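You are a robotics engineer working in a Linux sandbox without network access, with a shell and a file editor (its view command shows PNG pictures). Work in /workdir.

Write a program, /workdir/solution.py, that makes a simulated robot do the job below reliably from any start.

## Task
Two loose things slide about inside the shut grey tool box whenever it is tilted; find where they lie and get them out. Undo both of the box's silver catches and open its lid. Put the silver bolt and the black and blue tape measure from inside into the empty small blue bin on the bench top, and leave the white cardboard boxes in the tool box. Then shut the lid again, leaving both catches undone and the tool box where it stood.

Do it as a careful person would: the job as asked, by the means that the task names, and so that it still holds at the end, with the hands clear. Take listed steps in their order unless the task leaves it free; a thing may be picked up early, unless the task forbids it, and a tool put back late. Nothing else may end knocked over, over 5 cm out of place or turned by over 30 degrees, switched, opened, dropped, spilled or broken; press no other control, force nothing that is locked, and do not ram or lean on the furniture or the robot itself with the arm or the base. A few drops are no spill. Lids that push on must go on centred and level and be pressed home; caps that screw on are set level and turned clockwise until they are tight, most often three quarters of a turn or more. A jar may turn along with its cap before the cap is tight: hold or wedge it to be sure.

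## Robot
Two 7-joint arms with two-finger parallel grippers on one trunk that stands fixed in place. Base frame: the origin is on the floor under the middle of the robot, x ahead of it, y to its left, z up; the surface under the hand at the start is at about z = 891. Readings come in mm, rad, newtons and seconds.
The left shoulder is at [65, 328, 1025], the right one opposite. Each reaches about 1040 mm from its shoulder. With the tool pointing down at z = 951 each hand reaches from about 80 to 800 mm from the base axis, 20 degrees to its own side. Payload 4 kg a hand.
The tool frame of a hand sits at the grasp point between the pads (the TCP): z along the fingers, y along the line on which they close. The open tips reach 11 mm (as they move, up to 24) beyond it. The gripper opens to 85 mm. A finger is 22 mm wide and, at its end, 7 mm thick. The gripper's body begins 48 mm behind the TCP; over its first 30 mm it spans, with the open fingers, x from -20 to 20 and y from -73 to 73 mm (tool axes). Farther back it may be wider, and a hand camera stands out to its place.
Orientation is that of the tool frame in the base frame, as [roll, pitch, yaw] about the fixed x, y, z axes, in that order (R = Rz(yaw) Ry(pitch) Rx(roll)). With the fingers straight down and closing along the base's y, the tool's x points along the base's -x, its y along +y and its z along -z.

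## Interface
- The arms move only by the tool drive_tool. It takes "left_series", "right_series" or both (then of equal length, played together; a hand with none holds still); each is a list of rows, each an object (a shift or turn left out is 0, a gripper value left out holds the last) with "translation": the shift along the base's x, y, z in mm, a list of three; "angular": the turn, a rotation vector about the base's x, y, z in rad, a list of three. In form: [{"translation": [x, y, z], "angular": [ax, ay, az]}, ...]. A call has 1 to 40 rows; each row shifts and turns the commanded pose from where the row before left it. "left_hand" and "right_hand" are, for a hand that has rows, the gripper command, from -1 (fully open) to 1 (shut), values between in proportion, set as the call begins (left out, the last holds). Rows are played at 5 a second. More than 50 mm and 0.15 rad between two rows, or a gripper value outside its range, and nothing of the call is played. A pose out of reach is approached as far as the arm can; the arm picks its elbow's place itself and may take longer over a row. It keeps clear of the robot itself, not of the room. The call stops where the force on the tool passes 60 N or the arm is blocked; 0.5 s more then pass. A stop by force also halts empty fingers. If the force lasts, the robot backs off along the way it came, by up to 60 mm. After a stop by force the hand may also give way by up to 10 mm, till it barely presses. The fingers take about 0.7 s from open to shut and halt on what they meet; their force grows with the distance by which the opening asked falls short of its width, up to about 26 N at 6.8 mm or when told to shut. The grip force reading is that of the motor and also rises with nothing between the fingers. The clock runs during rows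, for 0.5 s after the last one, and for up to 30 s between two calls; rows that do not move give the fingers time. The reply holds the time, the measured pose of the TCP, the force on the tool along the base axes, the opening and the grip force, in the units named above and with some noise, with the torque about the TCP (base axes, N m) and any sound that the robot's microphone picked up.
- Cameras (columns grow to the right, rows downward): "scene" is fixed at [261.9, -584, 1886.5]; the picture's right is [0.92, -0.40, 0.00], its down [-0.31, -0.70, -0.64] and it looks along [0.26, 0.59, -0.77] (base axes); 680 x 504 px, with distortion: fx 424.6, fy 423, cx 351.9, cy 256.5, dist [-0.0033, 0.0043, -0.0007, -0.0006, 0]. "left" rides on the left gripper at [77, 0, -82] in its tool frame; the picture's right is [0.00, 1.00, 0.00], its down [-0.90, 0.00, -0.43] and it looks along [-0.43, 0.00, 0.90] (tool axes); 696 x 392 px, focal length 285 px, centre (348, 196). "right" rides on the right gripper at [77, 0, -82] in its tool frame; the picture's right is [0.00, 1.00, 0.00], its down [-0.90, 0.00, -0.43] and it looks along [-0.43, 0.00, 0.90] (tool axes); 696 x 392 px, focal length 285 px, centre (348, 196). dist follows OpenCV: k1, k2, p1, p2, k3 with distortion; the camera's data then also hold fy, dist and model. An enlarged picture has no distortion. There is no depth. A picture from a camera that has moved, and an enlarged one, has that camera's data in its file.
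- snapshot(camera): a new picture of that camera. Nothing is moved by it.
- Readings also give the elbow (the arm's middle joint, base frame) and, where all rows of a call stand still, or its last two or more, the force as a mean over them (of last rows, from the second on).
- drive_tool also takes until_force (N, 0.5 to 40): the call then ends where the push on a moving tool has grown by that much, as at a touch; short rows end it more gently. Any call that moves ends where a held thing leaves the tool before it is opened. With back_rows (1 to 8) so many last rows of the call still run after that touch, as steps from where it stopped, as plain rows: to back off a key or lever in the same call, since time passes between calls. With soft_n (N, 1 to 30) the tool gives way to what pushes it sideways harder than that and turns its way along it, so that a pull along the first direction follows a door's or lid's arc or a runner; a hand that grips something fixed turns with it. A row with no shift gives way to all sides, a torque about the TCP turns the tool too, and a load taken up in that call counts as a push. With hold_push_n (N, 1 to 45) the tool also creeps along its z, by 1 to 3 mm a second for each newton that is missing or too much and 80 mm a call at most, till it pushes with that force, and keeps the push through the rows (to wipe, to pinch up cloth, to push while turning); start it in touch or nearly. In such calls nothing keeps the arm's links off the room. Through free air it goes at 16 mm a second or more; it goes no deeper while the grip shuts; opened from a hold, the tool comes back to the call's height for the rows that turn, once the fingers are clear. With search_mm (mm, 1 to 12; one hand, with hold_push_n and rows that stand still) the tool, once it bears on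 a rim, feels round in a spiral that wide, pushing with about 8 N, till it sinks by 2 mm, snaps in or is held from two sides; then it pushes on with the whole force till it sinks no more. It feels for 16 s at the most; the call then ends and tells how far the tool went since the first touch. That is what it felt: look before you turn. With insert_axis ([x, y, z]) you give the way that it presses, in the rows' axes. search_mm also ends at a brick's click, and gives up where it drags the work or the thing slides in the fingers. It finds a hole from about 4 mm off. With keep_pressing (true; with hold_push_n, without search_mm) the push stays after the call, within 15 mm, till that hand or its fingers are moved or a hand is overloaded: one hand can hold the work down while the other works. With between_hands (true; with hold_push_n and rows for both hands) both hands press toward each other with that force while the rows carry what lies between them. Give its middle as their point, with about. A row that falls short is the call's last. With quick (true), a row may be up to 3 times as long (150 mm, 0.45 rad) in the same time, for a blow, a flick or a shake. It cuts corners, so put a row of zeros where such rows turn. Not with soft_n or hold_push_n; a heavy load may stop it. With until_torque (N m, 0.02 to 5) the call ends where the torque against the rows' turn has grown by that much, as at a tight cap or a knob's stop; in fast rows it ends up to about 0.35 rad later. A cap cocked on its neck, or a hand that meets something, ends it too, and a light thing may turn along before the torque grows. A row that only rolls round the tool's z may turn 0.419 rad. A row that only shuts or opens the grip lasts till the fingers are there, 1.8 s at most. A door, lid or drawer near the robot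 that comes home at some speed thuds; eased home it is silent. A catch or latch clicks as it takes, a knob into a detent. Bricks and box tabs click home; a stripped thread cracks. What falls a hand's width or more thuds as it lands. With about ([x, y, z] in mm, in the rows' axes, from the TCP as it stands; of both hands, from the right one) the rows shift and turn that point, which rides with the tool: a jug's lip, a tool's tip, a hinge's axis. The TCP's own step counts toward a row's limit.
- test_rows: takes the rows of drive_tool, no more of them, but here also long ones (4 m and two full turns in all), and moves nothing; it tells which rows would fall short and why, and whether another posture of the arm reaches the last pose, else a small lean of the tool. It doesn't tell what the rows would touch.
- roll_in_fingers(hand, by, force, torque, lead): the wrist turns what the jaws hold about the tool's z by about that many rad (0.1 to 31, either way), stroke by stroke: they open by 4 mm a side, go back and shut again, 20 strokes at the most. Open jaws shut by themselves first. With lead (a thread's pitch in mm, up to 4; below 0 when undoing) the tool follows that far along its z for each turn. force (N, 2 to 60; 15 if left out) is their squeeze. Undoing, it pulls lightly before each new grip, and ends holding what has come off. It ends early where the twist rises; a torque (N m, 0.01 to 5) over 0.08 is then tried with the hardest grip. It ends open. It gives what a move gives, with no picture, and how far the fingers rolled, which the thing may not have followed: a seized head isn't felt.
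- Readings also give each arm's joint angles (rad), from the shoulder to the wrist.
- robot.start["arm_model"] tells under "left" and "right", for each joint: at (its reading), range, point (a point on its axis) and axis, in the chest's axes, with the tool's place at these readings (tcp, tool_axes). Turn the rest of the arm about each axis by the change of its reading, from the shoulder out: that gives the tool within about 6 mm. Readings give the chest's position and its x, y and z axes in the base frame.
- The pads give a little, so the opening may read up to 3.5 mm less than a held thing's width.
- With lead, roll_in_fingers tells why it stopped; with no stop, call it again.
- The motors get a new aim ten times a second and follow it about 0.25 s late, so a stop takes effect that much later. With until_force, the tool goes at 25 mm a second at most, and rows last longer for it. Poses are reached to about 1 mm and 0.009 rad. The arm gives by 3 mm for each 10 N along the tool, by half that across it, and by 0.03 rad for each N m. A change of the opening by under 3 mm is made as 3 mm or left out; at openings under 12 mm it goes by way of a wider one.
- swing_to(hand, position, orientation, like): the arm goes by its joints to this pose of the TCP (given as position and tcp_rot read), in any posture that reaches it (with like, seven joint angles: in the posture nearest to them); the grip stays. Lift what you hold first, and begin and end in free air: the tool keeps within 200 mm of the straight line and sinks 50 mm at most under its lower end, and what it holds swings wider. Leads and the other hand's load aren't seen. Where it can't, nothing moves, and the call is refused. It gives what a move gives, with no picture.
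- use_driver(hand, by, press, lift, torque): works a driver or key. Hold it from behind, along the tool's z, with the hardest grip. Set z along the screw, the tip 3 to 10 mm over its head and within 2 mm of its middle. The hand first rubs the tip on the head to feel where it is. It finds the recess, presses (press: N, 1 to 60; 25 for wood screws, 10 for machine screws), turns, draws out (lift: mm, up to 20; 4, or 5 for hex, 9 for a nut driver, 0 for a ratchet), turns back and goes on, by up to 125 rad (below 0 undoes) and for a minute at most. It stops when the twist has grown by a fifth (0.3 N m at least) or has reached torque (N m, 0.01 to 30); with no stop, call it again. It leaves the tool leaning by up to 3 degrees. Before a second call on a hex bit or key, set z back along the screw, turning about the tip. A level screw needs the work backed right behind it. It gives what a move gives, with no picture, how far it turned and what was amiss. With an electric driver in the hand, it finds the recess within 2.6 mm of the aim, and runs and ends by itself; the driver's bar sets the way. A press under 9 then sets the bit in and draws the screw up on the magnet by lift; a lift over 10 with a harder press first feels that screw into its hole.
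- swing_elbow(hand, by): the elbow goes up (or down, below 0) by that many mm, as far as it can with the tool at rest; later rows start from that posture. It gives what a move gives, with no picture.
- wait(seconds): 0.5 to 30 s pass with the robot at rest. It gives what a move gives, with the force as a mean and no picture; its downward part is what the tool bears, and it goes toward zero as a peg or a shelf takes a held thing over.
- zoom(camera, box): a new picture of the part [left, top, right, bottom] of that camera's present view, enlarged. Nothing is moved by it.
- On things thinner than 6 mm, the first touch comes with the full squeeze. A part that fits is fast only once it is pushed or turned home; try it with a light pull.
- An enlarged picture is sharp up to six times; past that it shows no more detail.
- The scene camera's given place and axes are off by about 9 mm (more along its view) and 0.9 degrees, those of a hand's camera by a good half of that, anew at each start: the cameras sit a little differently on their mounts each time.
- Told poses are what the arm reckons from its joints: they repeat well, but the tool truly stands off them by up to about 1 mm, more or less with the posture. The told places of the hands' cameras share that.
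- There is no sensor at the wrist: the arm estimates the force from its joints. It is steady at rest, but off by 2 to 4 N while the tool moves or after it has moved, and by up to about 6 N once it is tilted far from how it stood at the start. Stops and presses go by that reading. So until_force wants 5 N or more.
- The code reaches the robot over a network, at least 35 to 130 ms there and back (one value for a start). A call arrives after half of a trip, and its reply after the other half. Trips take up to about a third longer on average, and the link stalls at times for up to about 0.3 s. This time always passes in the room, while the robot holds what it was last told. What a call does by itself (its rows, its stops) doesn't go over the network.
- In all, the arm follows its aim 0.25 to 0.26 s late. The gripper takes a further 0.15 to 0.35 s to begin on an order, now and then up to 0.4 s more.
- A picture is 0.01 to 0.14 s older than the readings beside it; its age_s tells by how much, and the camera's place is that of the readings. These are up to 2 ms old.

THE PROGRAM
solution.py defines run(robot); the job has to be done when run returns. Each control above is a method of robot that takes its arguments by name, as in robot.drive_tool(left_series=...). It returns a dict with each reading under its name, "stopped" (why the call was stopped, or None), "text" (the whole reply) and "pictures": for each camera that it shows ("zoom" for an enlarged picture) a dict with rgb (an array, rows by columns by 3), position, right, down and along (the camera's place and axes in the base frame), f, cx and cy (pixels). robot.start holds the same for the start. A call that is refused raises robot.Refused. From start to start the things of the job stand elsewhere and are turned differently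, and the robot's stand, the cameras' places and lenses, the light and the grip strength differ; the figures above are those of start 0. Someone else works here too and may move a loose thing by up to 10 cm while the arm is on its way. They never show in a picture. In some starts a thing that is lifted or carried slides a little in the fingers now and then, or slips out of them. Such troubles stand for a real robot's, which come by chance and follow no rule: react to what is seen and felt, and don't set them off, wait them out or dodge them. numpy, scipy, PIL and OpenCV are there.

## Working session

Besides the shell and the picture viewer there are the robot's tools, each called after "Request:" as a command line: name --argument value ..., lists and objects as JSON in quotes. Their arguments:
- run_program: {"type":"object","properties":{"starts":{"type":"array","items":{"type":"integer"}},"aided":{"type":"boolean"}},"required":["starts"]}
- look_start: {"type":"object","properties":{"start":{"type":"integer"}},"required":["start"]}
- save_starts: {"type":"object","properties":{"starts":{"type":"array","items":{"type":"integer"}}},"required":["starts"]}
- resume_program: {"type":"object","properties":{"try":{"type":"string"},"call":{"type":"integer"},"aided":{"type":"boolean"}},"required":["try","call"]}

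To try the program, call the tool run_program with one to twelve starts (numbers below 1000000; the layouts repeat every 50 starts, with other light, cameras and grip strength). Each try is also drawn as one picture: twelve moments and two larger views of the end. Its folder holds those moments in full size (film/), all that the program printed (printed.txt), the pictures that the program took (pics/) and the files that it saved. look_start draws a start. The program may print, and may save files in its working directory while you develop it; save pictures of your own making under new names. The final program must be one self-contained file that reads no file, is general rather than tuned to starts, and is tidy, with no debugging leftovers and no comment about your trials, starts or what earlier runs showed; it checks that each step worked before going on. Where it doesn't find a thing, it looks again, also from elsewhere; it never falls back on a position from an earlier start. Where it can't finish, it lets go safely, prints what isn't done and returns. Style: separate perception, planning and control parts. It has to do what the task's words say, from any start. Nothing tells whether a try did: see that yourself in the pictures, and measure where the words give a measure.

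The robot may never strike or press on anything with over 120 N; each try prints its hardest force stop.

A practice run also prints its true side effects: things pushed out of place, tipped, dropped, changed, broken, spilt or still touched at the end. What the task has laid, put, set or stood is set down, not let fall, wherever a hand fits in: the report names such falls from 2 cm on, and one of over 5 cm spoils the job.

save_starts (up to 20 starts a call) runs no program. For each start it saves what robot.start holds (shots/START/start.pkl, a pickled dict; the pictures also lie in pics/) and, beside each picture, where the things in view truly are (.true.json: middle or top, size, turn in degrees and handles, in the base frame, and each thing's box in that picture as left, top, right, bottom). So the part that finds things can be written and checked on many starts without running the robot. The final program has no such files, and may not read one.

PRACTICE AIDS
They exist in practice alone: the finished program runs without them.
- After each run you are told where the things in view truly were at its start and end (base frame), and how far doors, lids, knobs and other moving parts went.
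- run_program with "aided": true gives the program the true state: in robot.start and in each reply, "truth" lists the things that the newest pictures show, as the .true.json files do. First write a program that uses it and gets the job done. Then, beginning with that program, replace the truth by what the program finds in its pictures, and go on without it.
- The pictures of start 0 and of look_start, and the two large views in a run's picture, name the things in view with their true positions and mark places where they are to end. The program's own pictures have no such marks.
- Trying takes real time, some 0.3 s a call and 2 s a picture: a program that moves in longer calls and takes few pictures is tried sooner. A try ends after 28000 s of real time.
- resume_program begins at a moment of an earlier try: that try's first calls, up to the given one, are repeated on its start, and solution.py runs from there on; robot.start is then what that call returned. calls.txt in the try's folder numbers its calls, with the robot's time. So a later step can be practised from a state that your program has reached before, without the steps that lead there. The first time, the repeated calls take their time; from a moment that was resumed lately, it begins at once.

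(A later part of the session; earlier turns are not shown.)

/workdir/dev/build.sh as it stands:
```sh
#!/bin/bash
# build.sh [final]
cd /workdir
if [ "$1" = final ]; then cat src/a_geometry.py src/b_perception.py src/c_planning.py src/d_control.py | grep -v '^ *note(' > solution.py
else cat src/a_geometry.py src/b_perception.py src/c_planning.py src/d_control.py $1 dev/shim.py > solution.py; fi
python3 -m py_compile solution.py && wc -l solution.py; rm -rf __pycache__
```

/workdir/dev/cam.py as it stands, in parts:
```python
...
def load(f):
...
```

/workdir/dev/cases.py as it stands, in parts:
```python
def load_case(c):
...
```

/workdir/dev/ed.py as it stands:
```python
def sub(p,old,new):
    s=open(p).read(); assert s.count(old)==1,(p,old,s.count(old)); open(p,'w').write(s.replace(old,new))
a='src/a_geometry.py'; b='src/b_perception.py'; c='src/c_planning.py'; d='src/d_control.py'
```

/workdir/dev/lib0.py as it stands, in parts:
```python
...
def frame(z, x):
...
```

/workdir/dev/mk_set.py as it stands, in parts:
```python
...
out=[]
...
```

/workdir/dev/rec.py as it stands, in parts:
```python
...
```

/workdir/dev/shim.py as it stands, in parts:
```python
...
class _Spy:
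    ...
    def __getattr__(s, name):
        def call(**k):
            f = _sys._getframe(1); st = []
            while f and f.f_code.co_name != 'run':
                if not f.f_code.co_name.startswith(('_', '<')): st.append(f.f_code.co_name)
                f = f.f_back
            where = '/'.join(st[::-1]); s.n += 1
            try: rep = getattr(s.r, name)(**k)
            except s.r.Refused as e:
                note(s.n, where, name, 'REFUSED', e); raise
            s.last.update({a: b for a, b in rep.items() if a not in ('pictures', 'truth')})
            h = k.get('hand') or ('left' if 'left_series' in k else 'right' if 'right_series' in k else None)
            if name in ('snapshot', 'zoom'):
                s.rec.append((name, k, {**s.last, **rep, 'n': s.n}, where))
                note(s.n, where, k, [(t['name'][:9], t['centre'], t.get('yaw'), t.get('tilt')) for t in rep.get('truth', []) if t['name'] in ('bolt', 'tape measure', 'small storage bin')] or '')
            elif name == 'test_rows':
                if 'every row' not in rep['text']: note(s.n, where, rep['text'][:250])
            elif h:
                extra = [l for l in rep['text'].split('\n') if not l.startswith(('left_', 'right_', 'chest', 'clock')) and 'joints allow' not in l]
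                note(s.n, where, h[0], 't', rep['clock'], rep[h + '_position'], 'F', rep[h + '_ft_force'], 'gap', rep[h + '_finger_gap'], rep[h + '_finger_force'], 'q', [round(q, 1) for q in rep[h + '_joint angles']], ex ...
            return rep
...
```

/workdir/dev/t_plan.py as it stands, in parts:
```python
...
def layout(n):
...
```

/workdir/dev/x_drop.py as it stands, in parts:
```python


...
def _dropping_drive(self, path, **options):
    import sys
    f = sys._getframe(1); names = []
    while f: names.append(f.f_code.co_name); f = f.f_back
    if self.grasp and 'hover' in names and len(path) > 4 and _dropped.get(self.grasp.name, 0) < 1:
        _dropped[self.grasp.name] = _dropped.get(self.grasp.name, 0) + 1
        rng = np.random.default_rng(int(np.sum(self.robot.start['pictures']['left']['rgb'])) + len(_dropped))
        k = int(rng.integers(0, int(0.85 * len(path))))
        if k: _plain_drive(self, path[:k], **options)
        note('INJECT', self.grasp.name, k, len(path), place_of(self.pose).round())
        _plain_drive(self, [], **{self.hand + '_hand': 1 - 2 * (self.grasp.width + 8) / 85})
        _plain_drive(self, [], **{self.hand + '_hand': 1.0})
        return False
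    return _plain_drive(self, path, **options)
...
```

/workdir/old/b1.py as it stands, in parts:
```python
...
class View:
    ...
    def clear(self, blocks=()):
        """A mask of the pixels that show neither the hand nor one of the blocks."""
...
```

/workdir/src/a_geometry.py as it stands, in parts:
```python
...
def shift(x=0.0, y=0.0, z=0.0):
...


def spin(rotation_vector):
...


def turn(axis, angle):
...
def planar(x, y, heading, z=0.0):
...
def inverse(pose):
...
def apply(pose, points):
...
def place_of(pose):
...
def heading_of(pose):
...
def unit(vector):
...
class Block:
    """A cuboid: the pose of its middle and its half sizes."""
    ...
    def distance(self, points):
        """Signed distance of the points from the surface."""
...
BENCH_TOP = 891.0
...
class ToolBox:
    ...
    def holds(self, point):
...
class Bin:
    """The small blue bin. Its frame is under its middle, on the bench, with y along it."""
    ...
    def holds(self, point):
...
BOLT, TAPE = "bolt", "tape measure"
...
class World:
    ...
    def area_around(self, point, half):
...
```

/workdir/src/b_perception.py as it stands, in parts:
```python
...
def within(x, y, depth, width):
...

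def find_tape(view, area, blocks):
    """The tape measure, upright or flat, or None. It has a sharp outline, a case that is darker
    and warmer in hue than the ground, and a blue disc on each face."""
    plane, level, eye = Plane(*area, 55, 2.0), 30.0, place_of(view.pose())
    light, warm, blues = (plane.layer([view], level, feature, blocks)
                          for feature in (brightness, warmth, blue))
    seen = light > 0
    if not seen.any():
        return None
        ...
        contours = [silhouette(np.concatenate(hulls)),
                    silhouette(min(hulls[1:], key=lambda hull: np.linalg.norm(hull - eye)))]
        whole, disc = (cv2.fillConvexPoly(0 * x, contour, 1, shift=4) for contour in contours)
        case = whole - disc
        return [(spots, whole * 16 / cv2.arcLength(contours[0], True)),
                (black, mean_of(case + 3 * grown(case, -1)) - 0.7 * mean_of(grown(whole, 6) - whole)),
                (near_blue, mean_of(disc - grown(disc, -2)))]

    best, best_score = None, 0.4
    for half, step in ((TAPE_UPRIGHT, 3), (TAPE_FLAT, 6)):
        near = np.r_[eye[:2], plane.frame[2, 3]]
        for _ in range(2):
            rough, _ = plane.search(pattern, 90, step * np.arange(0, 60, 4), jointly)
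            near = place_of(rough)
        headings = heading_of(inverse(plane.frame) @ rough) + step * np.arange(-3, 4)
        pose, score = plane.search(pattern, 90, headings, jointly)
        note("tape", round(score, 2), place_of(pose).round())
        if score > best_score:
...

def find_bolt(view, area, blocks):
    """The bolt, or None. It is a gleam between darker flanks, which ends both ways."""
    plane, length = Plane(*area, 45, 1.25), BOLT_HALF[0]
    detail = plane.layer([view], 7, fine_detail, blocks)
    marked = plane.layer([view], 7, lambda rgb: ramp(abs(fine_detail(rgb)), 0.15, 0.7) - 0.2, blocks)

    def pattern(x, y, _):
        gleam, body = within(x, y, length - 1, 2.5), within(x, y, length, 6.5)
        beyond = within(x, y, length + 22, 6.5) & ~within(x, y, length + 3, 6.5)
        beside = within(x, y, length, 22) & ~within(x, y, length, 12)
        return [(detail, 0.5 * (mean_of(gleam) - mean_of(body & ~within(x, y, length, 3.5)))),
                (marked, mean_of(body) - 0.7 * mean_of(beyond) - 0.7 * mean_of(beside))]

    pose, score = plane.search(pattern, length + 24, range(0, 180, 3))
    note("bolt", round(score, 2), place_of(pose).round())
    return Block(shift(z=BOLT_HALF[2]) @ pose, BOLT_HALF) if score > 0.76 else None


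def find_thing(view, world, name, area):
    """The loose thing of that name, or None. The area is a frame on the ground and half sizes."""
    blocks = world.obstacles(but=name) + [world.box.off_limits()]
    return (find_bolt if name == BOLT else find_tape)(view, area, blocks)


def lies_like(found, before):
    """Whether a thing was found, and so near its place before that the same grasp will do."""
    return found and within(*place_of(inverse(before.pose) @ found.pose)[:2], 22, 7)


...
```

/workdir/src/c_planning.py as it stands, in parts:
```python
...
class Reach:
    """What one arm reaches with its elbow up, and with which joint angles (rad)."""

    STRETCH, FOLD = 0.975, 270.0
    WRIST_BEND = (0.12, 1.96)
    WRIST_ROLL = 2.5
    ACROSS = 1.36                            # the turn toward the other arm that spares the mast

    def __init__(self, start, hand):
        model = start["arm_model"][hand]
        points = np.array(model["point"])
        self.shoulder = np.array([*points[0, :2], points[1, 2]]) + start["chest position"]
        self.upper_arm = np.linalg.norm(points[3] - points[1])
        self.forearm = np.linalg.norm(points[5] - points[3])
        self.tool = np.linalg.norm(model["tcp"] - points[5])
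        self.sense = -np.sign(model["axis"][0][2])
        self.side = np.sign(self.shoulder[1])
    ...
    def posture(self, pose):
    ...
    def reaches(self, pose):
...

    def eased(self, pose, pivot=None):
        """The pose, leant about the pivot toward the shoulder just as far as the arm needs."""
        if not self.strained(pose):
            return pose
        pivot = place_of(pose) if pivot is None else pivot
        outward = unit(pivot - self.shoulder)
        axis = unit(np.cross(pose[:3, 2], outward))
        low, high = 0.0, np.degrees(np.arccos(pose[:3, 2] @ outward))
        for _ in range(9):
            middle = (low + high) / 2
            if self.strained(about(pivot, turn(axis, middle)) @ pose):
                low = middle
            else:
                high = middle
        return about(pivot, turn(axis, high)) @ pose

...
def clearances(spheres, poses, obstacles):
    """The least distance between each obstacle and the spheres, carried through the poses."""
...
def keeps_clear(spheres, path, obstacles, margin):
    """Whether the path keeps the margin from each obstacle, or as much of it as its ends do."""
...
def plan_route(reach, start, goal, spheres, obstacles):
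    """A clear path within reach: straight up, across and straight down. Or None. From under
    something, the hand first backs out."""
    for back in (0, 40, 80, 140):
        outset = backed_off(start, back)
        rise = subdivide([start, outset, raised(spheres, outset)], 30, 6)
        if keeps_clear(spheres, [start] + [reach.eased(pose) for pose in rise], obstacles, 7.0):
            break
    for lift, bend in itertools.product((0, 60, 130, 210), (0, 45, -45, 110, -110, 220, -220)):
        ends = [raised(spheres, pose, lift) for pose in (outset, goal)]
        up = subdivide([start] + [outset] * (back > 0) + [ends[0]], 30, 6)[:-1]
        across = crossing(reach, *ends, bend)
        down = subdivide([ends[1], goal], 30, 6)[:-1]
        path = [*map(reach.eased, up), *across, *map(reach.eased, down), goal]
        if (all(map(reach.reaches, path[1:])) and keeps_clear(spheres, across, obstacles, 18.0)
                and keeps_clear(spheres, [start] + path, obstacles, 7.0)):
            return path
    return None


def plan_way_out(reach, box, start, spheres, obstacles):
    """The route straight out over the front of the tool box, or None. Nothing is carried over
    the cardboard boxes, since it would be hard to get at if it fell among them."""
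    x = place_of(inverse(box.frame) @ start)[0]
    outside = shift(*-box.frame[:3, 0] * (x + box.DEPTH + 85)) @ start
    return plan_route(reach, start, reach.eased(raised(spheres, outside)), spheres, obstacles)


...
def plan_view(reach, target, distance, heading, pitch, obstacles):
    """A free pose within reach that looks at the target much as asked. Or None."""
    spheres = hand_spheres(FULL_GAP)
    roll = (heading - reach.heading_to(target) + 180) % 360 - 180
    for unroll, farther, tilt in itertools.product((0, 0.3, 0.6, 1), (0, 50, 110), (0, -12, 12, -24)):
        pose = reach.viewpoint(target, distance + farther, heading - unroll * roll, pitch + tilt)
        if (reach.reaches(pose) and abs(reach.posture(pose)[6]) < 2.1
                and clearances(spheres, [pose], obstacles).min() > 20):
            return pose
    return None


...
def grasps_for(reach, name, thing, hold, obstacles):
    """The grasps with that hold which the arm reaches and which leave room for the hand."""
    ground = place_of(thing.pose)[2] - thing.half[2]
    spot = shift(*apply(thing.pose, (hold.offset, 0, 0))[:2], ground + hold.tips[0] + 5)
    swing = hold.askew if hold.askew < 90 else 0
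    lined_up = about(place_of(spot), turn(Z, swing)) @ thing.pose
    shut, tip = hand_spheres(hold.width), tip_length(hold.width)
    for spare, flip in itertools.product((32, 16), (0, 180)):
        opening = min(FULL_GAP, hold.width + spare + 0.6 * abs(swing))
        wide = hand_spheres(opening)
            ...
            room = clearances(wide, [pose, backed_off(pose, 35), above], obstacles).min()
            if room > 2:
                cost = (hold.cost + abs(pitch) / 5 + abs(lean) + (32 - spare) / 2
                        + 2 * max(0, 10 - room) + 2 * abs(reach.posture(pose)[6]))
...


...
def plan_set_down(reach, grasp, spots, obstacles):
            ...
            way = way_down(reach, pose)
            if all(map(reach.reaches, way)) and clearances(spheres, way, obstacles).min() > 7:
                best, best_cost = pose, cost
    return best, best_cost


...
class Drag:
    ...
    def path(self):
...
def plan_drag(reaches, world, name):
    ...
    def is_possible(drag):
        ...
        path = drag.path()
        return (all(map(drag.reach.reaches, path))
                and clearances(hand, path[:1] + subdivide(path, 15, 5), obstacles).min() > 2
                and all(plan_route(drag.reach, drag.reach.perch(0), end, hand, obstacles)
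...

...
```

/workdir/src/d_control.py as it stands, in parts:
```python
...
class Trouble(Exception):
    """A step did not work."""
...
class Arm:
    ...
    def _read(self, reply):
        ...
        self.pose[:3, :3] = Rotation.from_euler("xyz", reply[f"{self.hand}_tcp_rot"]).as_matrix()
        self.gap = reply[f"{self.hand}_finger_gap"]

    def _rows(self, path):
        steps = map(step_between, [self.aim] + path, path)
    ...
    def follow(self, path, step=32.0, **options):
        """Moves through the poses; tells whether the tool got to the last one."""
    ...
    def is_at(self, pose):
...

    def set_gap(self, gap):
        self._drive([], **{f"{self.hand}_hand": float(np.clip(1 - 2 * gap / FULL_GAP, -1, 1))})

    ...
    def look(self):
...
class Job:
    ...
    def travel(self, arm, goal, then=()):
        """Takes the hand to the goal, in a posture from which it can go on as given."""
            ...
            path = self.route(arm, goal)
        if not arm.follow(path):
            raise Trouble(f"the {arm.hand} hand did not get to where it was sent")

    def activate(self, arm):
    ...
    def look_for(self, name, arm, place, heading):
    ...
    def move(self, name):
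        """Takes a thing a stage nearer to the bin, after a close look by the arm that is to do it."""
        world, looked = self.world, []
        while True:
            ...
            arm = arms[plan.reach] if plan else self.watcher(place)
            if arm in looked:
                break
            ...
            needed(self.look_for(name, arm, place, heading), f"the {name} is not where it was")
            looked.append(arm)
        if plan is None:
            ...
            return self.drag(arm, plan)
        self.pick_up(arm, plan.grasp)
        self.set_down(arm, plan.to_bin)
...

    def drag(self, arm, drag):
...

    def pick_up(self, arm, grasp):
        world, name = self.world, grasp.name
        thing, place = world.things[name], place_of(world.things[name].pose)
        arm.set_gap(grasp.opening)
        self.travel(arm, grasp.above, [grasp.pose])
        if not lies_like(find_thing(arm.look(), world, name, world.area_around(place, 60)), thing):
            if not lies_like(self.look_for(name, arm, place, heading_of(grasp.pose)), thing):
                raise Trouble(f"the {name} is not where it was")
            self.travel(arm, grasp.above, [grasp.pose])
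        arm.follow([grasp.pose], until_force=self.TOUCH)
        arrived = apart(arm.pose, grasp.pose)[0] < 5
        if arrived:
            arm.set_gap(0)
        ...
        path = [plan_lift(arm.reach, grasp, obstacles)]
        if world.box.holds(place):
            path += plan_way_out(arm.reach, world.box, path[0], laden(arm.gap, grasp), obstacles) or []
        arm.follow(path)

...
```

```bash
cd /workdir && cp solution.py old/solution_019.py && cat src/a_geometry.py src/b_perception.py src/c_planning.py src/d_control.py > solution.py && cat >> solution.py <<'E'

def note(*a): pass
def run(robot):
    h='right'
    st=robot.start
    def pose(r):
        p=shift(*r[h+'_position']); p[:3,:3]=Rotation.from_euler('xyz',r[h+'_tcp_rot']).as_matrix(); return p
    S=np.array([60,-330,1025.])
    def show(tag,r):
        p=pose(r); w=apply(p,(0,0,-309.5)); ax=unit(w-S); u=unit(Z-ax*ax[2]); v=np.cross(u,ax); e=np.array(r[h+'_elbow'])-S
        extra=[l for l in r['text'].split('\n') if not l.startswith(('left_','right_','chest','clock'))]
        print(tag,r['clock'],r[h+'_position'],'elbow',r[h+'_elbow'],'swivel(left+)',round(np.degrees(np.arctan2(e@v,e@u))),'rad',round(np.hypot(e@v,e@u)),np.round(r[h+'_joint angles'],2).tolist(),extra)
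    def go(d,n):
        return robot.drive_tool(right_series=[{'translation':(np.array(d)/n).tolist()}]*n+[{}])
    show('start',robot.wait(seconds=0.5))
    show('up100',go((0,-30,100),4))
    show('swing',robot.swing_elbow(hand=h,by=150))
    show('down100',go((0,30,-100),4))
    show('down30',go((0,10,-30),4))
    show('up130',go((0,-40,130),5))
    show('wait',go((0,0,0),20))
    show('back',go((-150,-100,0),6))
    show('back',go((0,-200,0),7))
    show('swing',robot.swing_elbow(hand=h,by=300))
    show('swing',robot.swing_elbow(hand=h,by=30))
    show('back',go((0,-200,0),7))
    show('forth',go((0,200,0),7))
    show('forth',go((0,200,0),7))
    show('forth',go((150,100,0),6))
E
```

```text
(no output)
```

Request:
resume_program --try "019_start312" --call 92

```text
start 312: the program ran to its end; ended at 217 s after 15 calls; force stops 0; side effects: none; picture: runs/020_start312/film.png
truly, at the start (base frame, mm): left tool box catch middle [434.0, 310.0, 1009.0], turned to 0.0 degrees (shut 0.0, open 80.0); right tool box catch middle [434.0, 90.0, 1009.0], turned to 0.0 degrees (shut 0.0, open 80.0); tool box lid middle [548.0, 200.0, 1057.0], turned to -0.0 degrees (shut 0.0, open 105.0); small storage bin middle [333.0, -380.0, 966.0], turned -175.0 degrees; tool box middle [553.0, 200.0, 954.0], turned -90.0 degrees
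truly, at the end (base frame, mm): left tool box catch middle [419.0, 310.0, 979.0], turned to 80.0 degrees (shut 0.0, open 80.0); right tool box catch middle [419.0, 90.0, 979.0], turned to 80.0 degrees (shut 0.0, open 80.0); tool box lid middle [726.0, 200.0, 1110.0], turned to 105.0 degrees (shut 0.0, open 105.0); bolt middle [331.0, -351.0, 904.0], turned -86.0 degrees; small storage bin middle [333.0, -380.0, 966.0], turned -175.0 degrees; tape measure middle [549.0, 241.0, 928.0], turned -90.0 degrees; tool box middle [553.0, 200.0, 954.0], turned -90.0 degrees; box of short screws middle [555.0, 63.0, 921.0], turned -90.0 degrees; box of long screws middle [550.0, 336.0, 921.0], turned -90.0 degrees
truly, parts that move: left tool box catch turns from 0 (shut) to 80 (open) degrees: 0 at the start, 0 to 80 on the way, 80 at the end; right tool box catch turns from 0 (shut) to 80 (open) degrees: 0 at the start, 0 to 80 on the way, 80 at the end; tool box lid turns from 0 (shut) to 105 (open) degrees: -0 at the start, -0 to 105 on the way, 105 at the end
, 0.74] ['right hand out of reach, approached as far as the arm can: row 1']
down100 190.5 [547.6, 215.6, 1008.7] elbow [383.0, -145.8, 1222.0] swivel(left+) -63 rad 90 [0.54, 1.1, -1.13, 0.48, 0.79, 1.51, 0.56] ["right joints allow a turn about the tool's z of: [3.665, -2.443]"]
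down30 192.1 [548.3, 226.2, 978.4] elbow [388.9, -144.0, 1210.2] swivel(left+) -62 rad 98 [0.54, 1.13, -1.12, 0.53, 0.79, 1.44, 0.55] ["right joints allow a turn about the tool's z of: [3.665, -2.443]"]
up130 194.2 [546.2, 184.4, 1107.4] elbow [343.9, -106.0, 1239.9] swivel(left+) -81 rad 11 [0.69, 1.05, -1.06, 0.03, 0.77, 1.83, 0.74] ["right joints allow a turn about the tool's z of: [0.0, 0.0]"]
wait 199.2 [546.4, 184.3, 1107.2] elbow [343.9, -106.0, 1239.9] swivel(left+) -80 rad 11 [0.69, 1.05, -1.06, 0.04, 0.77, 1.83, 0.74] ["right joints allow a turn about the tool's z of: [0.0, 0.0]"]
back 201.4 [398.4, 85.3, 1109.1] elbow [307.1, -320.1, 1366.0] swivel(left+) -48 rad 215 [0.08, 0.64, -1.31, 1.26, 0.52, 1.33, 0.32] ["right joints allow a turn about the tool's z of: [3.84, -3.142]"]
back 203.7 [397.8, -114.6, 1108.1] elbow [228.9, -486.2, 1377.9] swivel(left+) -51 rad 257 [-0.69, 0.59, -1.69, 1.58, 0.39, 1.33, 0.6] ["right joints allow a turn about the tool's z of: [4.189, -3.142]"]
swing 206.6 [397.8, -114.4, 1108.1] elbow [114.0, -348.9, 1442.0] swivel(left+) -8 rad 256 [-0.23, 0.14, -0.62, 1.59, -0.25, 1.3, 1.23] ['right hand out of reach, approached as far as the arm can: row 1']
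swing 207.6 [397.9, -114.4, 1108.0] elbow [114.0, -348.9, 1442.0] swivel(left+) -8 rad 256 [-0.23, 0.14, -0.63, 1.59, -0.25, 1.3, 1.23] ['right hand out of reach, approached as far as the arm can: row 1']
back 209.8 [398.0, -315.1, 1108.7] elbow [91.9, -359.0, 1443.1] swivel(left+) -4 rad 258 [-0.6, 0.11, -0.37, 1.61, -0.3, 1.51, 1.82] ["right joints allow a turn about the tool's z of: [4.887, -1.222]"]
forth 212.0 [397.9, -114.1, 1108.4] elbow [113.1, -347.1, 1442.1] swivel(left+) -7 rad 257 [-0.2, 0.14, -0.59, 1.59, -0.25, 1.31, 1.24] ["right joints allow a turn about the tool's z of: [4.363, -3.142]"]
forth 214.2 [397.5, 85.9, 1108.8] elbow [218.9, -279.1, 1411.0] swivel(left+) -19 rad 215 [0.35, 0.42, -0.63, 1.27, 0.03, 1.25, 0.66] ["right joints allow a turn about the tool's z of: [4.014, -3.142]"]
forth 217.3 [546.3, 184.7, 1106.9] elbow [342.0, -103.9, 1240.1] swivel(left+) -72 rad 8 [0.7, 1.04, -0.66, 0.02, 0.38, 1.83, 0.76] ["right joints allow a turn about the tool's z of: [0.0, 0.0]"]
```

```bash
cd /workdir && head -3 runs/020_start312/printed.txt | cut -c1-200; cat > /tmp/e.py <<'E'
exec(open('dev/ed.py').read())
sub(c,'''    ACROSS = 1.36                            # the turn toward the other arm that spares the mast
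''','''    ACROSS = 1.36                            # the turn toward the other arm that spares the mast
    LINK_ROOM = 72.0                         # kept free around the middle line of each link
''')
sub(c,'''    def eased(self, pose, pivot=None):
''','''    def elbow(self, pose):
        swivel, shoulder = self.posture(pose)[:2]
        upper_arm = spin(-Z * self.sense * swivel) @ spin(Y * shoulder)
        return self.shoulder + apply(upper_arm, self.upper_arm * Z)

    def serves(self, poses, obstacles):
        """Whether the arm reaches all of the poses, with room for its upper arm and forearm."""
        if not all(map(self.reaches, poses)):
            return False
        elbows = [self.elbow(pose) for pose in poses]
        wrists = [apply(pose, (0, 0, -self.tool)) for pose in poses]
        links = np.r_[np.linspace(self.shoulder, elbows, 12), np.linspace(elbows, wrists, 9)[:-2]]
        return all(block.distance(links).min() > self.LINK_ROOM for block in obstacles)

    def eased(self, pose, pivot=None):
''')
sub(c,'''        if (all(map(reach.reaches, path[1:])) and keeps_clear(spheres, across, obstacles, 18.0)
''','''        if (reach.serves(path[1:], obstacles) and keeps_clear(spheres, across, obstacles, 18.0)
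''')
sub(c,'''        if (reach.reaches(pose) and abs(reach.posture(pose)[6]) < 2.1
''','''        if (reach.serves([pose], obstacles) and abs(reach.posture(pose)[6]) < 2.1
''')
sub(c,'''            if room > 2:
''','''            if room > 2 and reach.serves([pose, above], obstacles):
''')
sub(c,'''            if all(map(reach.reaches, way)) and clearances(spheres, way, obstacles).min() > 7:
''','''            if reach.serves(way, obstacles) and clearances(spheres, way, obstacles).min() > 7:
''')
sub(c,'''        return (all(map(drag.reach.reaches, path))
''','''        return (drag.reach.serves(path, obstacles)
''')
sub(d,'''        self.gap = reply[f"{self.hand}_finger_gap"]
''','''        self.gap = reply[f"{self.hand}_finger_gap"]
        self.elbow = np.array(reply[f"{self.hand}_elbow"])
''')
sub(d,'''    def set_gap(self, gap):
''','''    def raise_elbow(self):
        """Takes the elbow back up if it has drifted aside, where the plans leave no room for it."""
        drift = self.elbow - self.reach.elbow(self.pose)
        note("drift", drift.round())
        if np.linalg.norm(drift) > 40 and drift[2] < -5:
            self._read(self.robot.swing_elbow(hand=self.hand, by=float(20 - drift[2])))
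            self.aim = self.pose

    def set_gap(self, gap):
''')
sub(d,'''        if not arm.follow(path):
            raise Trouble(f"the {arm.hand} hand did not get to where it was sent")
''','''        aloft, descent = split_at_descent(path)
        if arm.follow(aloft):
            arm.raise_elbow()
            arm.follow(descent)
        if not arm.is_at(goal):
            raise Trouble(f"the {arm.hand} hand did not get to where it was sent")
''')
sub(c,'''def plan_way_out(''','''def split_at_descent(path):
    """The path up to where it last comes down to the height of the small bin, and the rest."""
    count = max((i + 1 for i, pose in enumerate(path) if pose[2, 3] > BENCH_TOP + Bin.HEIGHT), default=0)
    return path[:count], path[count:]


def plan_way_out(''')
sub('dev/shim.py',"""'q', [round(q, 1) for q in rep[h + '_joint angles']], extra or '')""","""'q', [round(q, 2) for q in rep[h + '_joint angles']], extra or '')""")
E
python3 /tmp/e.py; export OMP_NUM_THREADS=1 OPENBLAS_NUM_THREADS=1; time python3 dev/t_plan.py
```

```text
start 186.0 [548.2, 215.5, 1008.6] elbow [384.1, -146.9, 1221.2] swivel(left+) -63 rad 90 [0.54, 1.1, -1.14, 0.48, 0.79, 1.51, 0.57] []
up100 188.0 [547.0, 184.1, 1107.5] elbow [344.9, -106.8, 1240.0] swivel(left+) -81 rad 12 [0.69, 1.04, -1.08, 0.04, 0.79, 1.82, 0.74] ["right joints allow a turn about the tool's z of: [0.0, 0.0]"]
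swing 188.8 [547.0, 184.1, 1107.7] elbow [344.1, -107.1, 1240.9] swivel(left+) -76 rad 12 [0.69, 1.04, -1.08, 0.04, 0.79, 1.82, 0.74] ['right hand out of reach, approached as far as the arm can: row 1
0  L c7 t20 | R c10 t30 5s ## 1  L c7 t20 | R c10 t40 5s ## 2  L c2 t0 | L c5 t10 3s ## 3  L c2 t0 | L c5 t10 3s ## 4  L c2 t0 | L c5 t10 2s ## 5  L c3 t0 | L c3 t0 3s ## 6  R c18 t20 | R c10 t30 6s ## 7  L c2 t0 | L c5 t10 3s ## 8  R c16 t10 | R c6 t20 5s ## 9  L c3 t0 | L c3 t0 3s ## 10  R c16 t10 | R c10 t30 5s ## 11  L c7 t20 | L c6 t20 6s ## 12  L c5 t10 | R c6 t20 4s ## 13  L c3 t0 | L c5 t10 3s ## 14  L c3 t0 | L c5 t10 3s ## 15  L c3 t0 | L c5 t10 3s ## 16  L c7 t20 | L c5 t10 3s ## 17  L c2 t0 | L c3 t0 3s ## 18  L c2 t0 | L c5 t10 2s ## 19  L c7 t20 | R c8 t20 6s ## 20  L c6 t20 bench > R c5 t20 | L c6 t20 bench > R c7 t20 6s ## 21  L c5 t10 | L c5 t10 4s ## 22  L c7 t20 | R c10 t40 6s ## 23  L c5 t10 | R c10 t30 5s ## 24  L c3 t0 | L c5 t10 3s ## 25  L c2 t0 | L c5 t10 3s ## 26  L c2 t0 | L c5 t10 3s ## 27  L c3 t0 | L c3 t0 4s ## 28  L c5 t10 | L c5 t10 4s ## 29  L c3 t0 bench > R c2 t0 | R c18 t31 7s ## 30  L c3 t0 | L c5 t10 3s ## 31  L c5 t10 | L c5 t10 3s ## 32  L c3 t0 | L c5 t10 3s ## 33  L c5 t10 | R c10 t30 5s ## 34  L c5 t10 | R c10 t30 4s ## 35  L c3 t0 | L c5 t10 3s ## 36  L c3 t0 | L c3 t0 3s ## 37  R c2 t0 | R c7 t10 NOWAY 4s ## 38  L c2 t0 | L c5 t10 3s ## 39  R c16 t10 | R c10 t30 5s ## 40  L c2 t0 | L c5 t10 3s ## 41  L c5 t10 | R c10 t30 4s ## 42  L c7 t20 | R c10 t30 6s ## 43  L c7 t20 | R c8 t20 5s ## 44  L c2 t0 | L c5 t10 2s ## 45  L c7 t20 | R c10 t30 5s ## 46  L c2 t0 | L c5 t10 3s ## 47  L c2 t0 | L c5 t10 2s ## 48  L c7 t20 | R c10 t40 4s ## 49  L c3 t0 | L c5 t10 3s ## 
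real	1m38.998s
user	3m14.851s
sys	0m0.245s
```

```bash
cd /workdir && python3 dev/rec.py runs/019_start329 2 1 68 72 75 87
```

```text
(no output)
```

View /workdir/m.png

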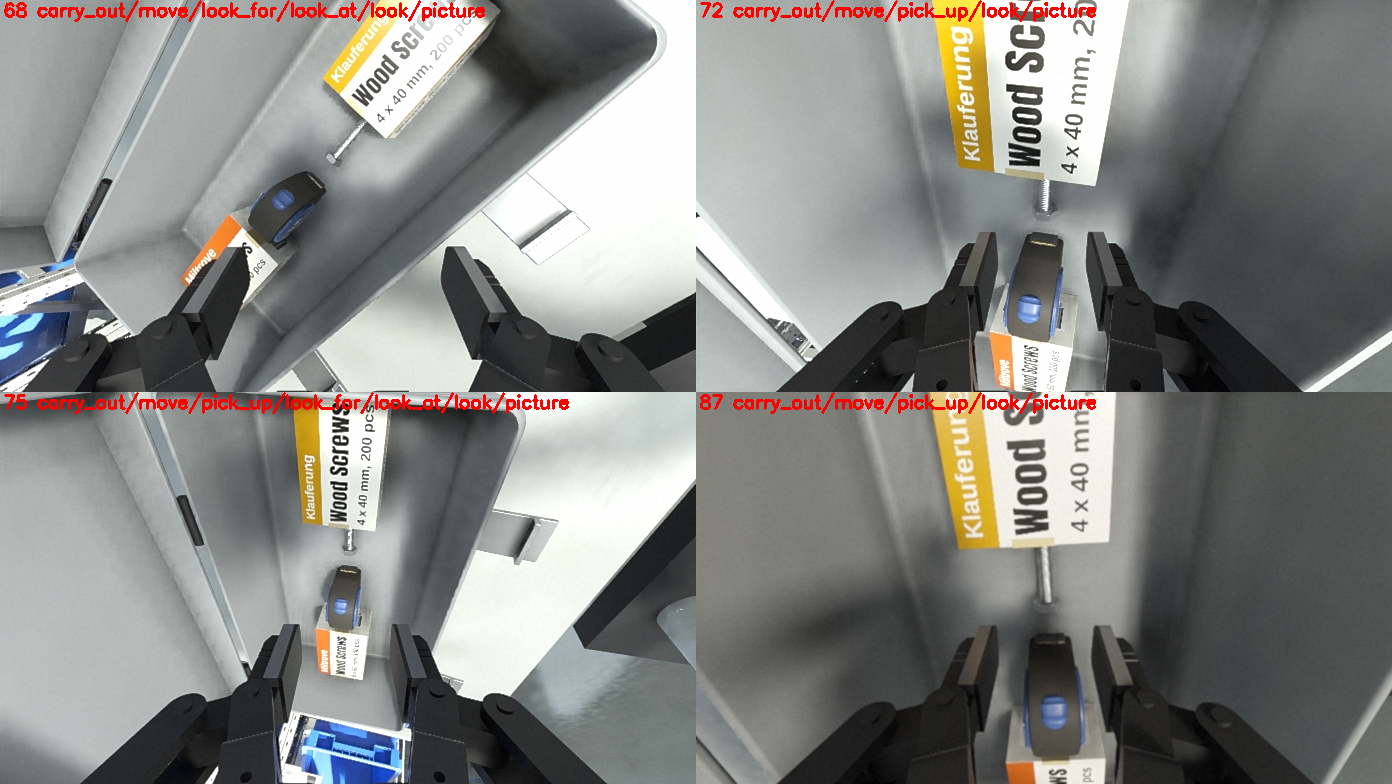

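```bash
cd /workdir && cat > /tmp/e.py <<'E'
exec(open('dev/ed.py').read())
sub(d,'''            self._read(self.robot.swing_elbow(hand=self.hand, by=float(20 - drift[2])))
            self.aim = self.pose
''','''            self._read(self.robot.swing_elbow(hand=self.hand, by=float(20 - drift[2])))
''')
sub(b,'def find_tape(view, area, blocks):','def find_tape(view, area, blocks, strictness):')
sub(b,'best, best_score = None, 0.4\n','best, best_score = None, 0.4 * strictness\n')
sub(b,'def find_bolt(view, area, blocks):','def find_bolt(view, area, blocks, strictness):')
sub(b,'if score > 0.76 else None','if score > 0.76 * strictness else None')
sub(b,'def find_thing(view, world, name, area):','def find_thing(view, world, name, area, strictness=1.0):')
sub(b,'find_tape)(view, area, blocks)','find_tape)(view, area, blocks, strictness)')
sub(b,'''def lies_like(found, before):
    """Whether a thing was found, and so near its place before that the same grasp will do."""
    return found and within(*place_of(inverse(before.pose) @ found.pose)[:2], 22, 7)
''','''def is_still_there(view, world, name):
    """Whether the view shows a good part of the thing so near its last place that the same grasp
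    will do."""
    before = world.things[name]
    area = before.pose @ shift(z=-before.half[2]), 20, 40
    found = find_thing(view, world, name, area, strictness=0.7)
    return found and abs(place_of(inverse(before.pose) @ found.pose)[1]) < 7
''')
sub(d,'''        thing, place = world.things[name], place_of(world.things[name].pose)
        arm.set_gap(grasp.opening)
        self.travel(arm, grasp.above, [grasp.pose])
        if not lies_like(find_thing(arm.look(), world, name, world.area_around(place, 60)), thing):
            if not lies_like(self.look_for(name, arm, place, heading_of(grasp.pose)), thing):
                raise Trouble(f"the {name} is not where it was")
            self.travel(arm, grasp.above, [grasp.pose])
''','''        arm.set_gap(grasp.opening)
        viewpoint = arm.aim
        self.travel(arm, grasp.above, [grasp.pose])
        if not is_still_there(arm.look(), world, name):
            self.travel(arm, viewpoint)
            if not is_still_there(arm.look(), world, name):
                raise Trouble(f"the {name} is not where it was")
            self.travel(arm, grasp.above, [grasp.pose])
''')
sub(d,"        if world.box.holds(place):\n            path +=","        if world.box.holds(place_of(world.things[name].pose)):\n            path +=")
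E
python3 /tmp/e.py; cat dev/mk_set.py dev/t_find.py
```

```text
exec(open('dev/pl.py').read())
# cases: (run, n, where, picture, gap, camera error, gains, tool, truth list, frames)
out=[]
for run in sorted(sum([glob.glob(f'runs/{p}*') for p in sys.argv[2:]],[])):
    V,cams=views_of(run); seen=[]
    for v in V:
        if not any(s in v.where for s in ('look_for','take_stock','pick_up')) or 'truth' not in v.r: continue
        key=np.r_[place_of(v.pose()),100*v.pose()[:3,0],np.concatenate([place_of(t.pose) for t in v.w.things.values()])]
        if any(len(k)==len(key) and np.abs(k-key).max()<12 for k in seen): continue
        seen.append(key)
        out.append(dict(run=run[5:],n=v.n,where=v.where,pic=v.r['pictures'][v.cam],gap=v.r[v.cam+'_finger_gap'],cam=dict(v.camera.__dict__),
          truth={t['name']:t for t in v.r['truth']},box=(v.w.box.frame,v.w.box.lid_angle),bin=v.w.bin.frame,cartons=[c.pose for c in v.w.cartons],things={k:(t.pose,t.half) for k,t in v.w.things.items()}))
pickle.dump(out,open(sys.argv[1],'wb')); print(len(out))
# t_find.py set.pkl tape|bolt k [override.py]
exec(open('dev/pl.py').read()); exec(open('dev/cases.py').read()); cv2.setNumThreads(1)
if len(sys.argv)>4: exec(open(sys.argv[4]).read())
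NAME=TAPE if sys.argv[2]=='tape' else BOLT
_search=Plane.search; AV=[None]; LAST=[]
def search(self,*a,**k):
    if AV[0] is not None: self.allowed=self.allowed&(np.linalg.norm(self.points[...,:2]-AV[0][:2],axis=2)>(75 if NAME==TAPE else 50))
    r=_search(self,*a,**k); search.last=r; return r
Plane.search=search
def note(*a): LAST.append((search.last[1],search.last[0]))
def go(v,w,area,avoid):
    AV[0]=avoid; LAST.clear(); find_thing(v,w,NAME,area)
    return max([(s,i,p) for i,(s,p) in enumerate(LAST) if p is not None],key=lambda o:o[0],default=None)
def one(c):
    v,w,area=load_case(c); t=c['truth'].get(NAME); p=np.array(t['centre']) if t else place_of(c['things'][NAME][0]) if NAME in c['things'] else None
    inside=t is not None and within(*apply(inverse(area[0]),p)[:2],area[1],area[2])
    hid=0
    if inside:
        pts=apply(planar(*p[:2],t['yaw'],p[2]+4),[[(x,0,0) for x in np.linspace(-28,28,9)]]); h=sample(v.free,v.project(pts))<.5
        for b in w.obstacles(but=NAME): h|=b.hides(place_of(v.pose()),pts,0)
        hid=h.mean()
    kind='close' if 'pick_up/look/' in c['where'] else 'stock' if 'take_stock' in c['where'] else 'look'
    return (c['run'][:3]+':'+c['run'][9:]+':'+str(c['n']),kind,t,hid,go(v,w,area,None) if inside else None,go(v,w,area,p) if kind!='close' else None)
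import multiprocessing as mp
C=sum([pickle.load(open(f,'rb')) for f in sys.argv[1].split(',')],[])
with mp.Pool(2) as Pl: R=Pl.map(one,C,4)
P=[];N=[];k=int(sys.argv[3])
for key,kind,t,hid,pos,neg in R:
    if pos and hid<0.25:
        s,i,pose=pos; ok=NAME==BOLT or i==(np.ptp(t['foot_top_z'])<50)
        P.append((round(s,2),key,kind,ok,round(np.linalg.norm(pose[:2,3]-t['centre'][:2]),1),round((heading_of(pose)-t['yaw']+90)%180-90)))
    if neg: N.append((round(neg[0],2),key+':%d:%d'%tuple(neg[2][:2,3]),kind))
P.sort(); N.sort(reverse=True)
print(len(P),'pos',np.percentile([p[0] for p in P],[0,2,10,50,90]),'err',np.percentile([p[4] for p in P],[50,90,98]),len(N),'neg',np.percentile([p[0] for p in N],[50,90,98,100]))
for p in P[:k]+[p for p in P[k:] if not p[3] or p[4]>8 or abs(p[5])>8]: print(*p)
print(*[' '.join(map(str,p)) for p in N[:k]],sep='; ')
```

```bash
cd /workdir && cat dev/cases.py; cat > /tmp/e.py <<'E'
exec(open('dev/ed.py').read())
sub(d,"        viewpoint = arm.aim\n","")
sub(d,"    def pick_up(self, arm, grasp):\n","""    def pick_up(self, arm, grasp, viewpoint):
        \"\"\"If the thing cannot be made out from just above, it is looked at again from the viewpoint.\"\"\"
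""")
sub(d,"world, looked = self.world, []","world, viewpoints = self.world, {}")
sub(d,"if arm in looked:","if arm in viewpoints:")
sub(d,"looked.append(arm)","viewpoints[arm] = arm.aim")
sub(d,"self.pick_up(arm, plan.grasp)","self.pick_up(arm, plan.grasp, viewpoints[arm])")
E
python3 /tmp/e.py; export OMP_NUM_THREADS=1 OPENBLAS_NUM_THREADS=1; python3 dev/mk_set.py dev/set19.pkl 019
cat > dev/t_still.py <<'E'
exec(open('dev/pl.py').read()); exec(open('dev/cases.py').read()); cv2.setNumThreads(1)
LAST=[]
def note(*a): LAST.append(a[1])
def one(c):
    if 'pick_up/look/' not in c['where']: return None
    v,w,area=load_case(c); tcp=apply(v.tool,(0,0,95))
    name=min(c['things'],key=lambda k:np.linalg.norm(place_of(c['things'][k][0])-tcp))
    pose,half=c['things'][name]; out=[]
    for off in (0,25,-25,50,-50):
        w.things[name]=Block(pose@shift(y=off),half); LAST.clear(); r=bool(is_still_there(v,w,name)); out.append((r,max(LAST,default=0)))
    return c['run'],c['n'],name[:4],out
import multiprocessing as mp
C=sum([pickle.load(open(f,'rb')) for f in ('dev/set.pkl','dev/set19.pkl')],[])
with mp.Pool(2) as P: R=[r for r in P.map(one,C,4) if r]
print(len(R),'true accepted',sum(r[3][0][0] for r in R),'false accepted',sum(o[0] for r in R for o in r[3][1:]))
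for r in R:
    if not r[3][0][0] or any(o[0] for o in r[3][1:]): print(r)
E
time python3 dev/t_still.py
```

```text
def load_case(c):
    cam=Camera.__new__(Camera); cam.__dict__.update(c['cam']); v=View(c['pic'],cam,hand_hulls(c['gap']))
    w=World(); w.box=ToolBox(*c['box']); w.bin=Bin(c['bin']); w.crate=Crate(w.box.frame@planar(272,-570,90))
    w.cartons=[Block(p,CARTON_HALF) for p in c['cartons']]; w.things={k:Block(*t) for k,t in c['things'].items() if k in c['truth']}
    if 'take_stock' in c['where']: area=w.box.floor()
    else:
        P=v.pose(); d=v.tool[:3,:3]@apply(turn(Y,-14),(0,0,1)) if 'look_for' in c['where'] else v.tool[:3,2]
        o=place_of(P) if 'look_for' in c['where'] else place_of(v.tool)
        p=o+d*(905-o[2])/d[2]; area=w.area_around(p,115 if 'look_for' in c['where'] else 60)
    return v,w,area
61
98 true accepted 93 false accepted 0
('016_start89', 69, 'bolt', [(False, 0.31), (False, 0.31), (False, 0.28), (False, 0.31), (False, 0.28)])
('018_start210', 69, 'bolt', [(False, 0.3), (False, 0.3), (False, 0.3), (False, 0.3), (False, 0.3)])
('018_start210', 94, 'bolt', [(False, 0.28), (False, 0.28), (False, 0.16), (False, 0.28), (False, 0.06)])
('018_start215', 441, 'tape', [(False, 0), (False, 0), (False, 0), (False, 0), (False, 0)])
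('018_start215', 463, 'tape', [(False, 0), (False, 0), (False, 0), (False, 0), (False, 0)])
real	1m14.481s
user	2m23.563s
sys	0m1.080s
```

```bash
cd /workdir && cat > dev/mk_put.py <<'E'
# mk_put.py layout:name:x:y:z:turn[:lean] ...  -> dev/x_put.py
exec(open('dev/t_plan.py').read().split("def desc")[0])
T={}
for a in sys.argv[1:]:
    f=a.split(':'); w,_=layout(int(f[0])%50); T.setdefault(tuple(np.r_[w.bin.frame[:2,3],w.box.frame[:2,3]].round().tolist()),{})[{'b':BOLT,'t':TAPE}[f[1]]]=[float(x) for x in f[2:]]+[0]*(7-len(f))
open('dev/x_put.py','w').write(f'''

# ---------------- development only: drops a thing at a chosen place ----------------
_T={T!r}
_plain_set_down = Job.set_down
def _put(self, arm, to_bin):
    w=self.world; key=min(_T,key=lambda k:np.linalg.norm(k-np.r_[w.bin.frame[:2,3],w.box.frame[:2,3]]))
    c=_T[key].pop(arm.grasp.name,None)
    if c is None: return _plain_set_down(self, arm, to_bin)
    held=arm.aim@arm.grasp.load.pose
    h=heading_of(inverse(w.box.frame)@held)+c[3]
    goal=w.box.frame@planar(c[0],c[1],h,c[2])@turn(X,c[4])@inverse(arm.grasp.load.pose)
    goal=arm.reach.eased(goal)
    up=arm.reach.eased(shift(z=max(0,1085-goal[2,3]))@goal)
    arm.follow([up]); arm.follow([goal],until_force=8)
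    note('INJECT',arm.grasp.name,c)
    arm.set_gap(min(85,arm.grasp.width+(8 if arm.grasp.name==BOLT else 40))); g=arm.grasp; arm.grasp=None
    arm.follow([up]); arm.set_gap(0); arm.grasp=g
    raise Trouble('injected drop of the '+g.name)
Job.set_down=_put
''')
E
sed -i "s/if self.grasp and 'hover' in names and len(path) > 4 and _dropped.get(self.grasp.name, 0) < 1:/_seed = int(np.sum(self.robot.start['pictures']['left']['rgb']))\n    if self.grasp and ('hover' if (_seed >> len(self.grasp.name) % 5) % 3 else 'pick_up') in names and len(path) > 4 and _dropped.get(self.grasp.name, 0) < 1:/" dev/x_drop.py
export OMP_NUM_THREADS=1; python3 dev/mk_put.py 4:b:-60:-135:115:0 4:t:-200:-60:60:0:35  5:b:-72:-150:130:60 5:t:-60:10:130:0:30 7:b:-80:-40:140:0 7:t:-105:42:175:0:0 12:t:-200:-250:70:0:35 21:t:-110:-290:70:20:35 29:b:-70:-60:130:30 && dev/build.sh dev/x_put.py
```

```text
1865 solution.py
```

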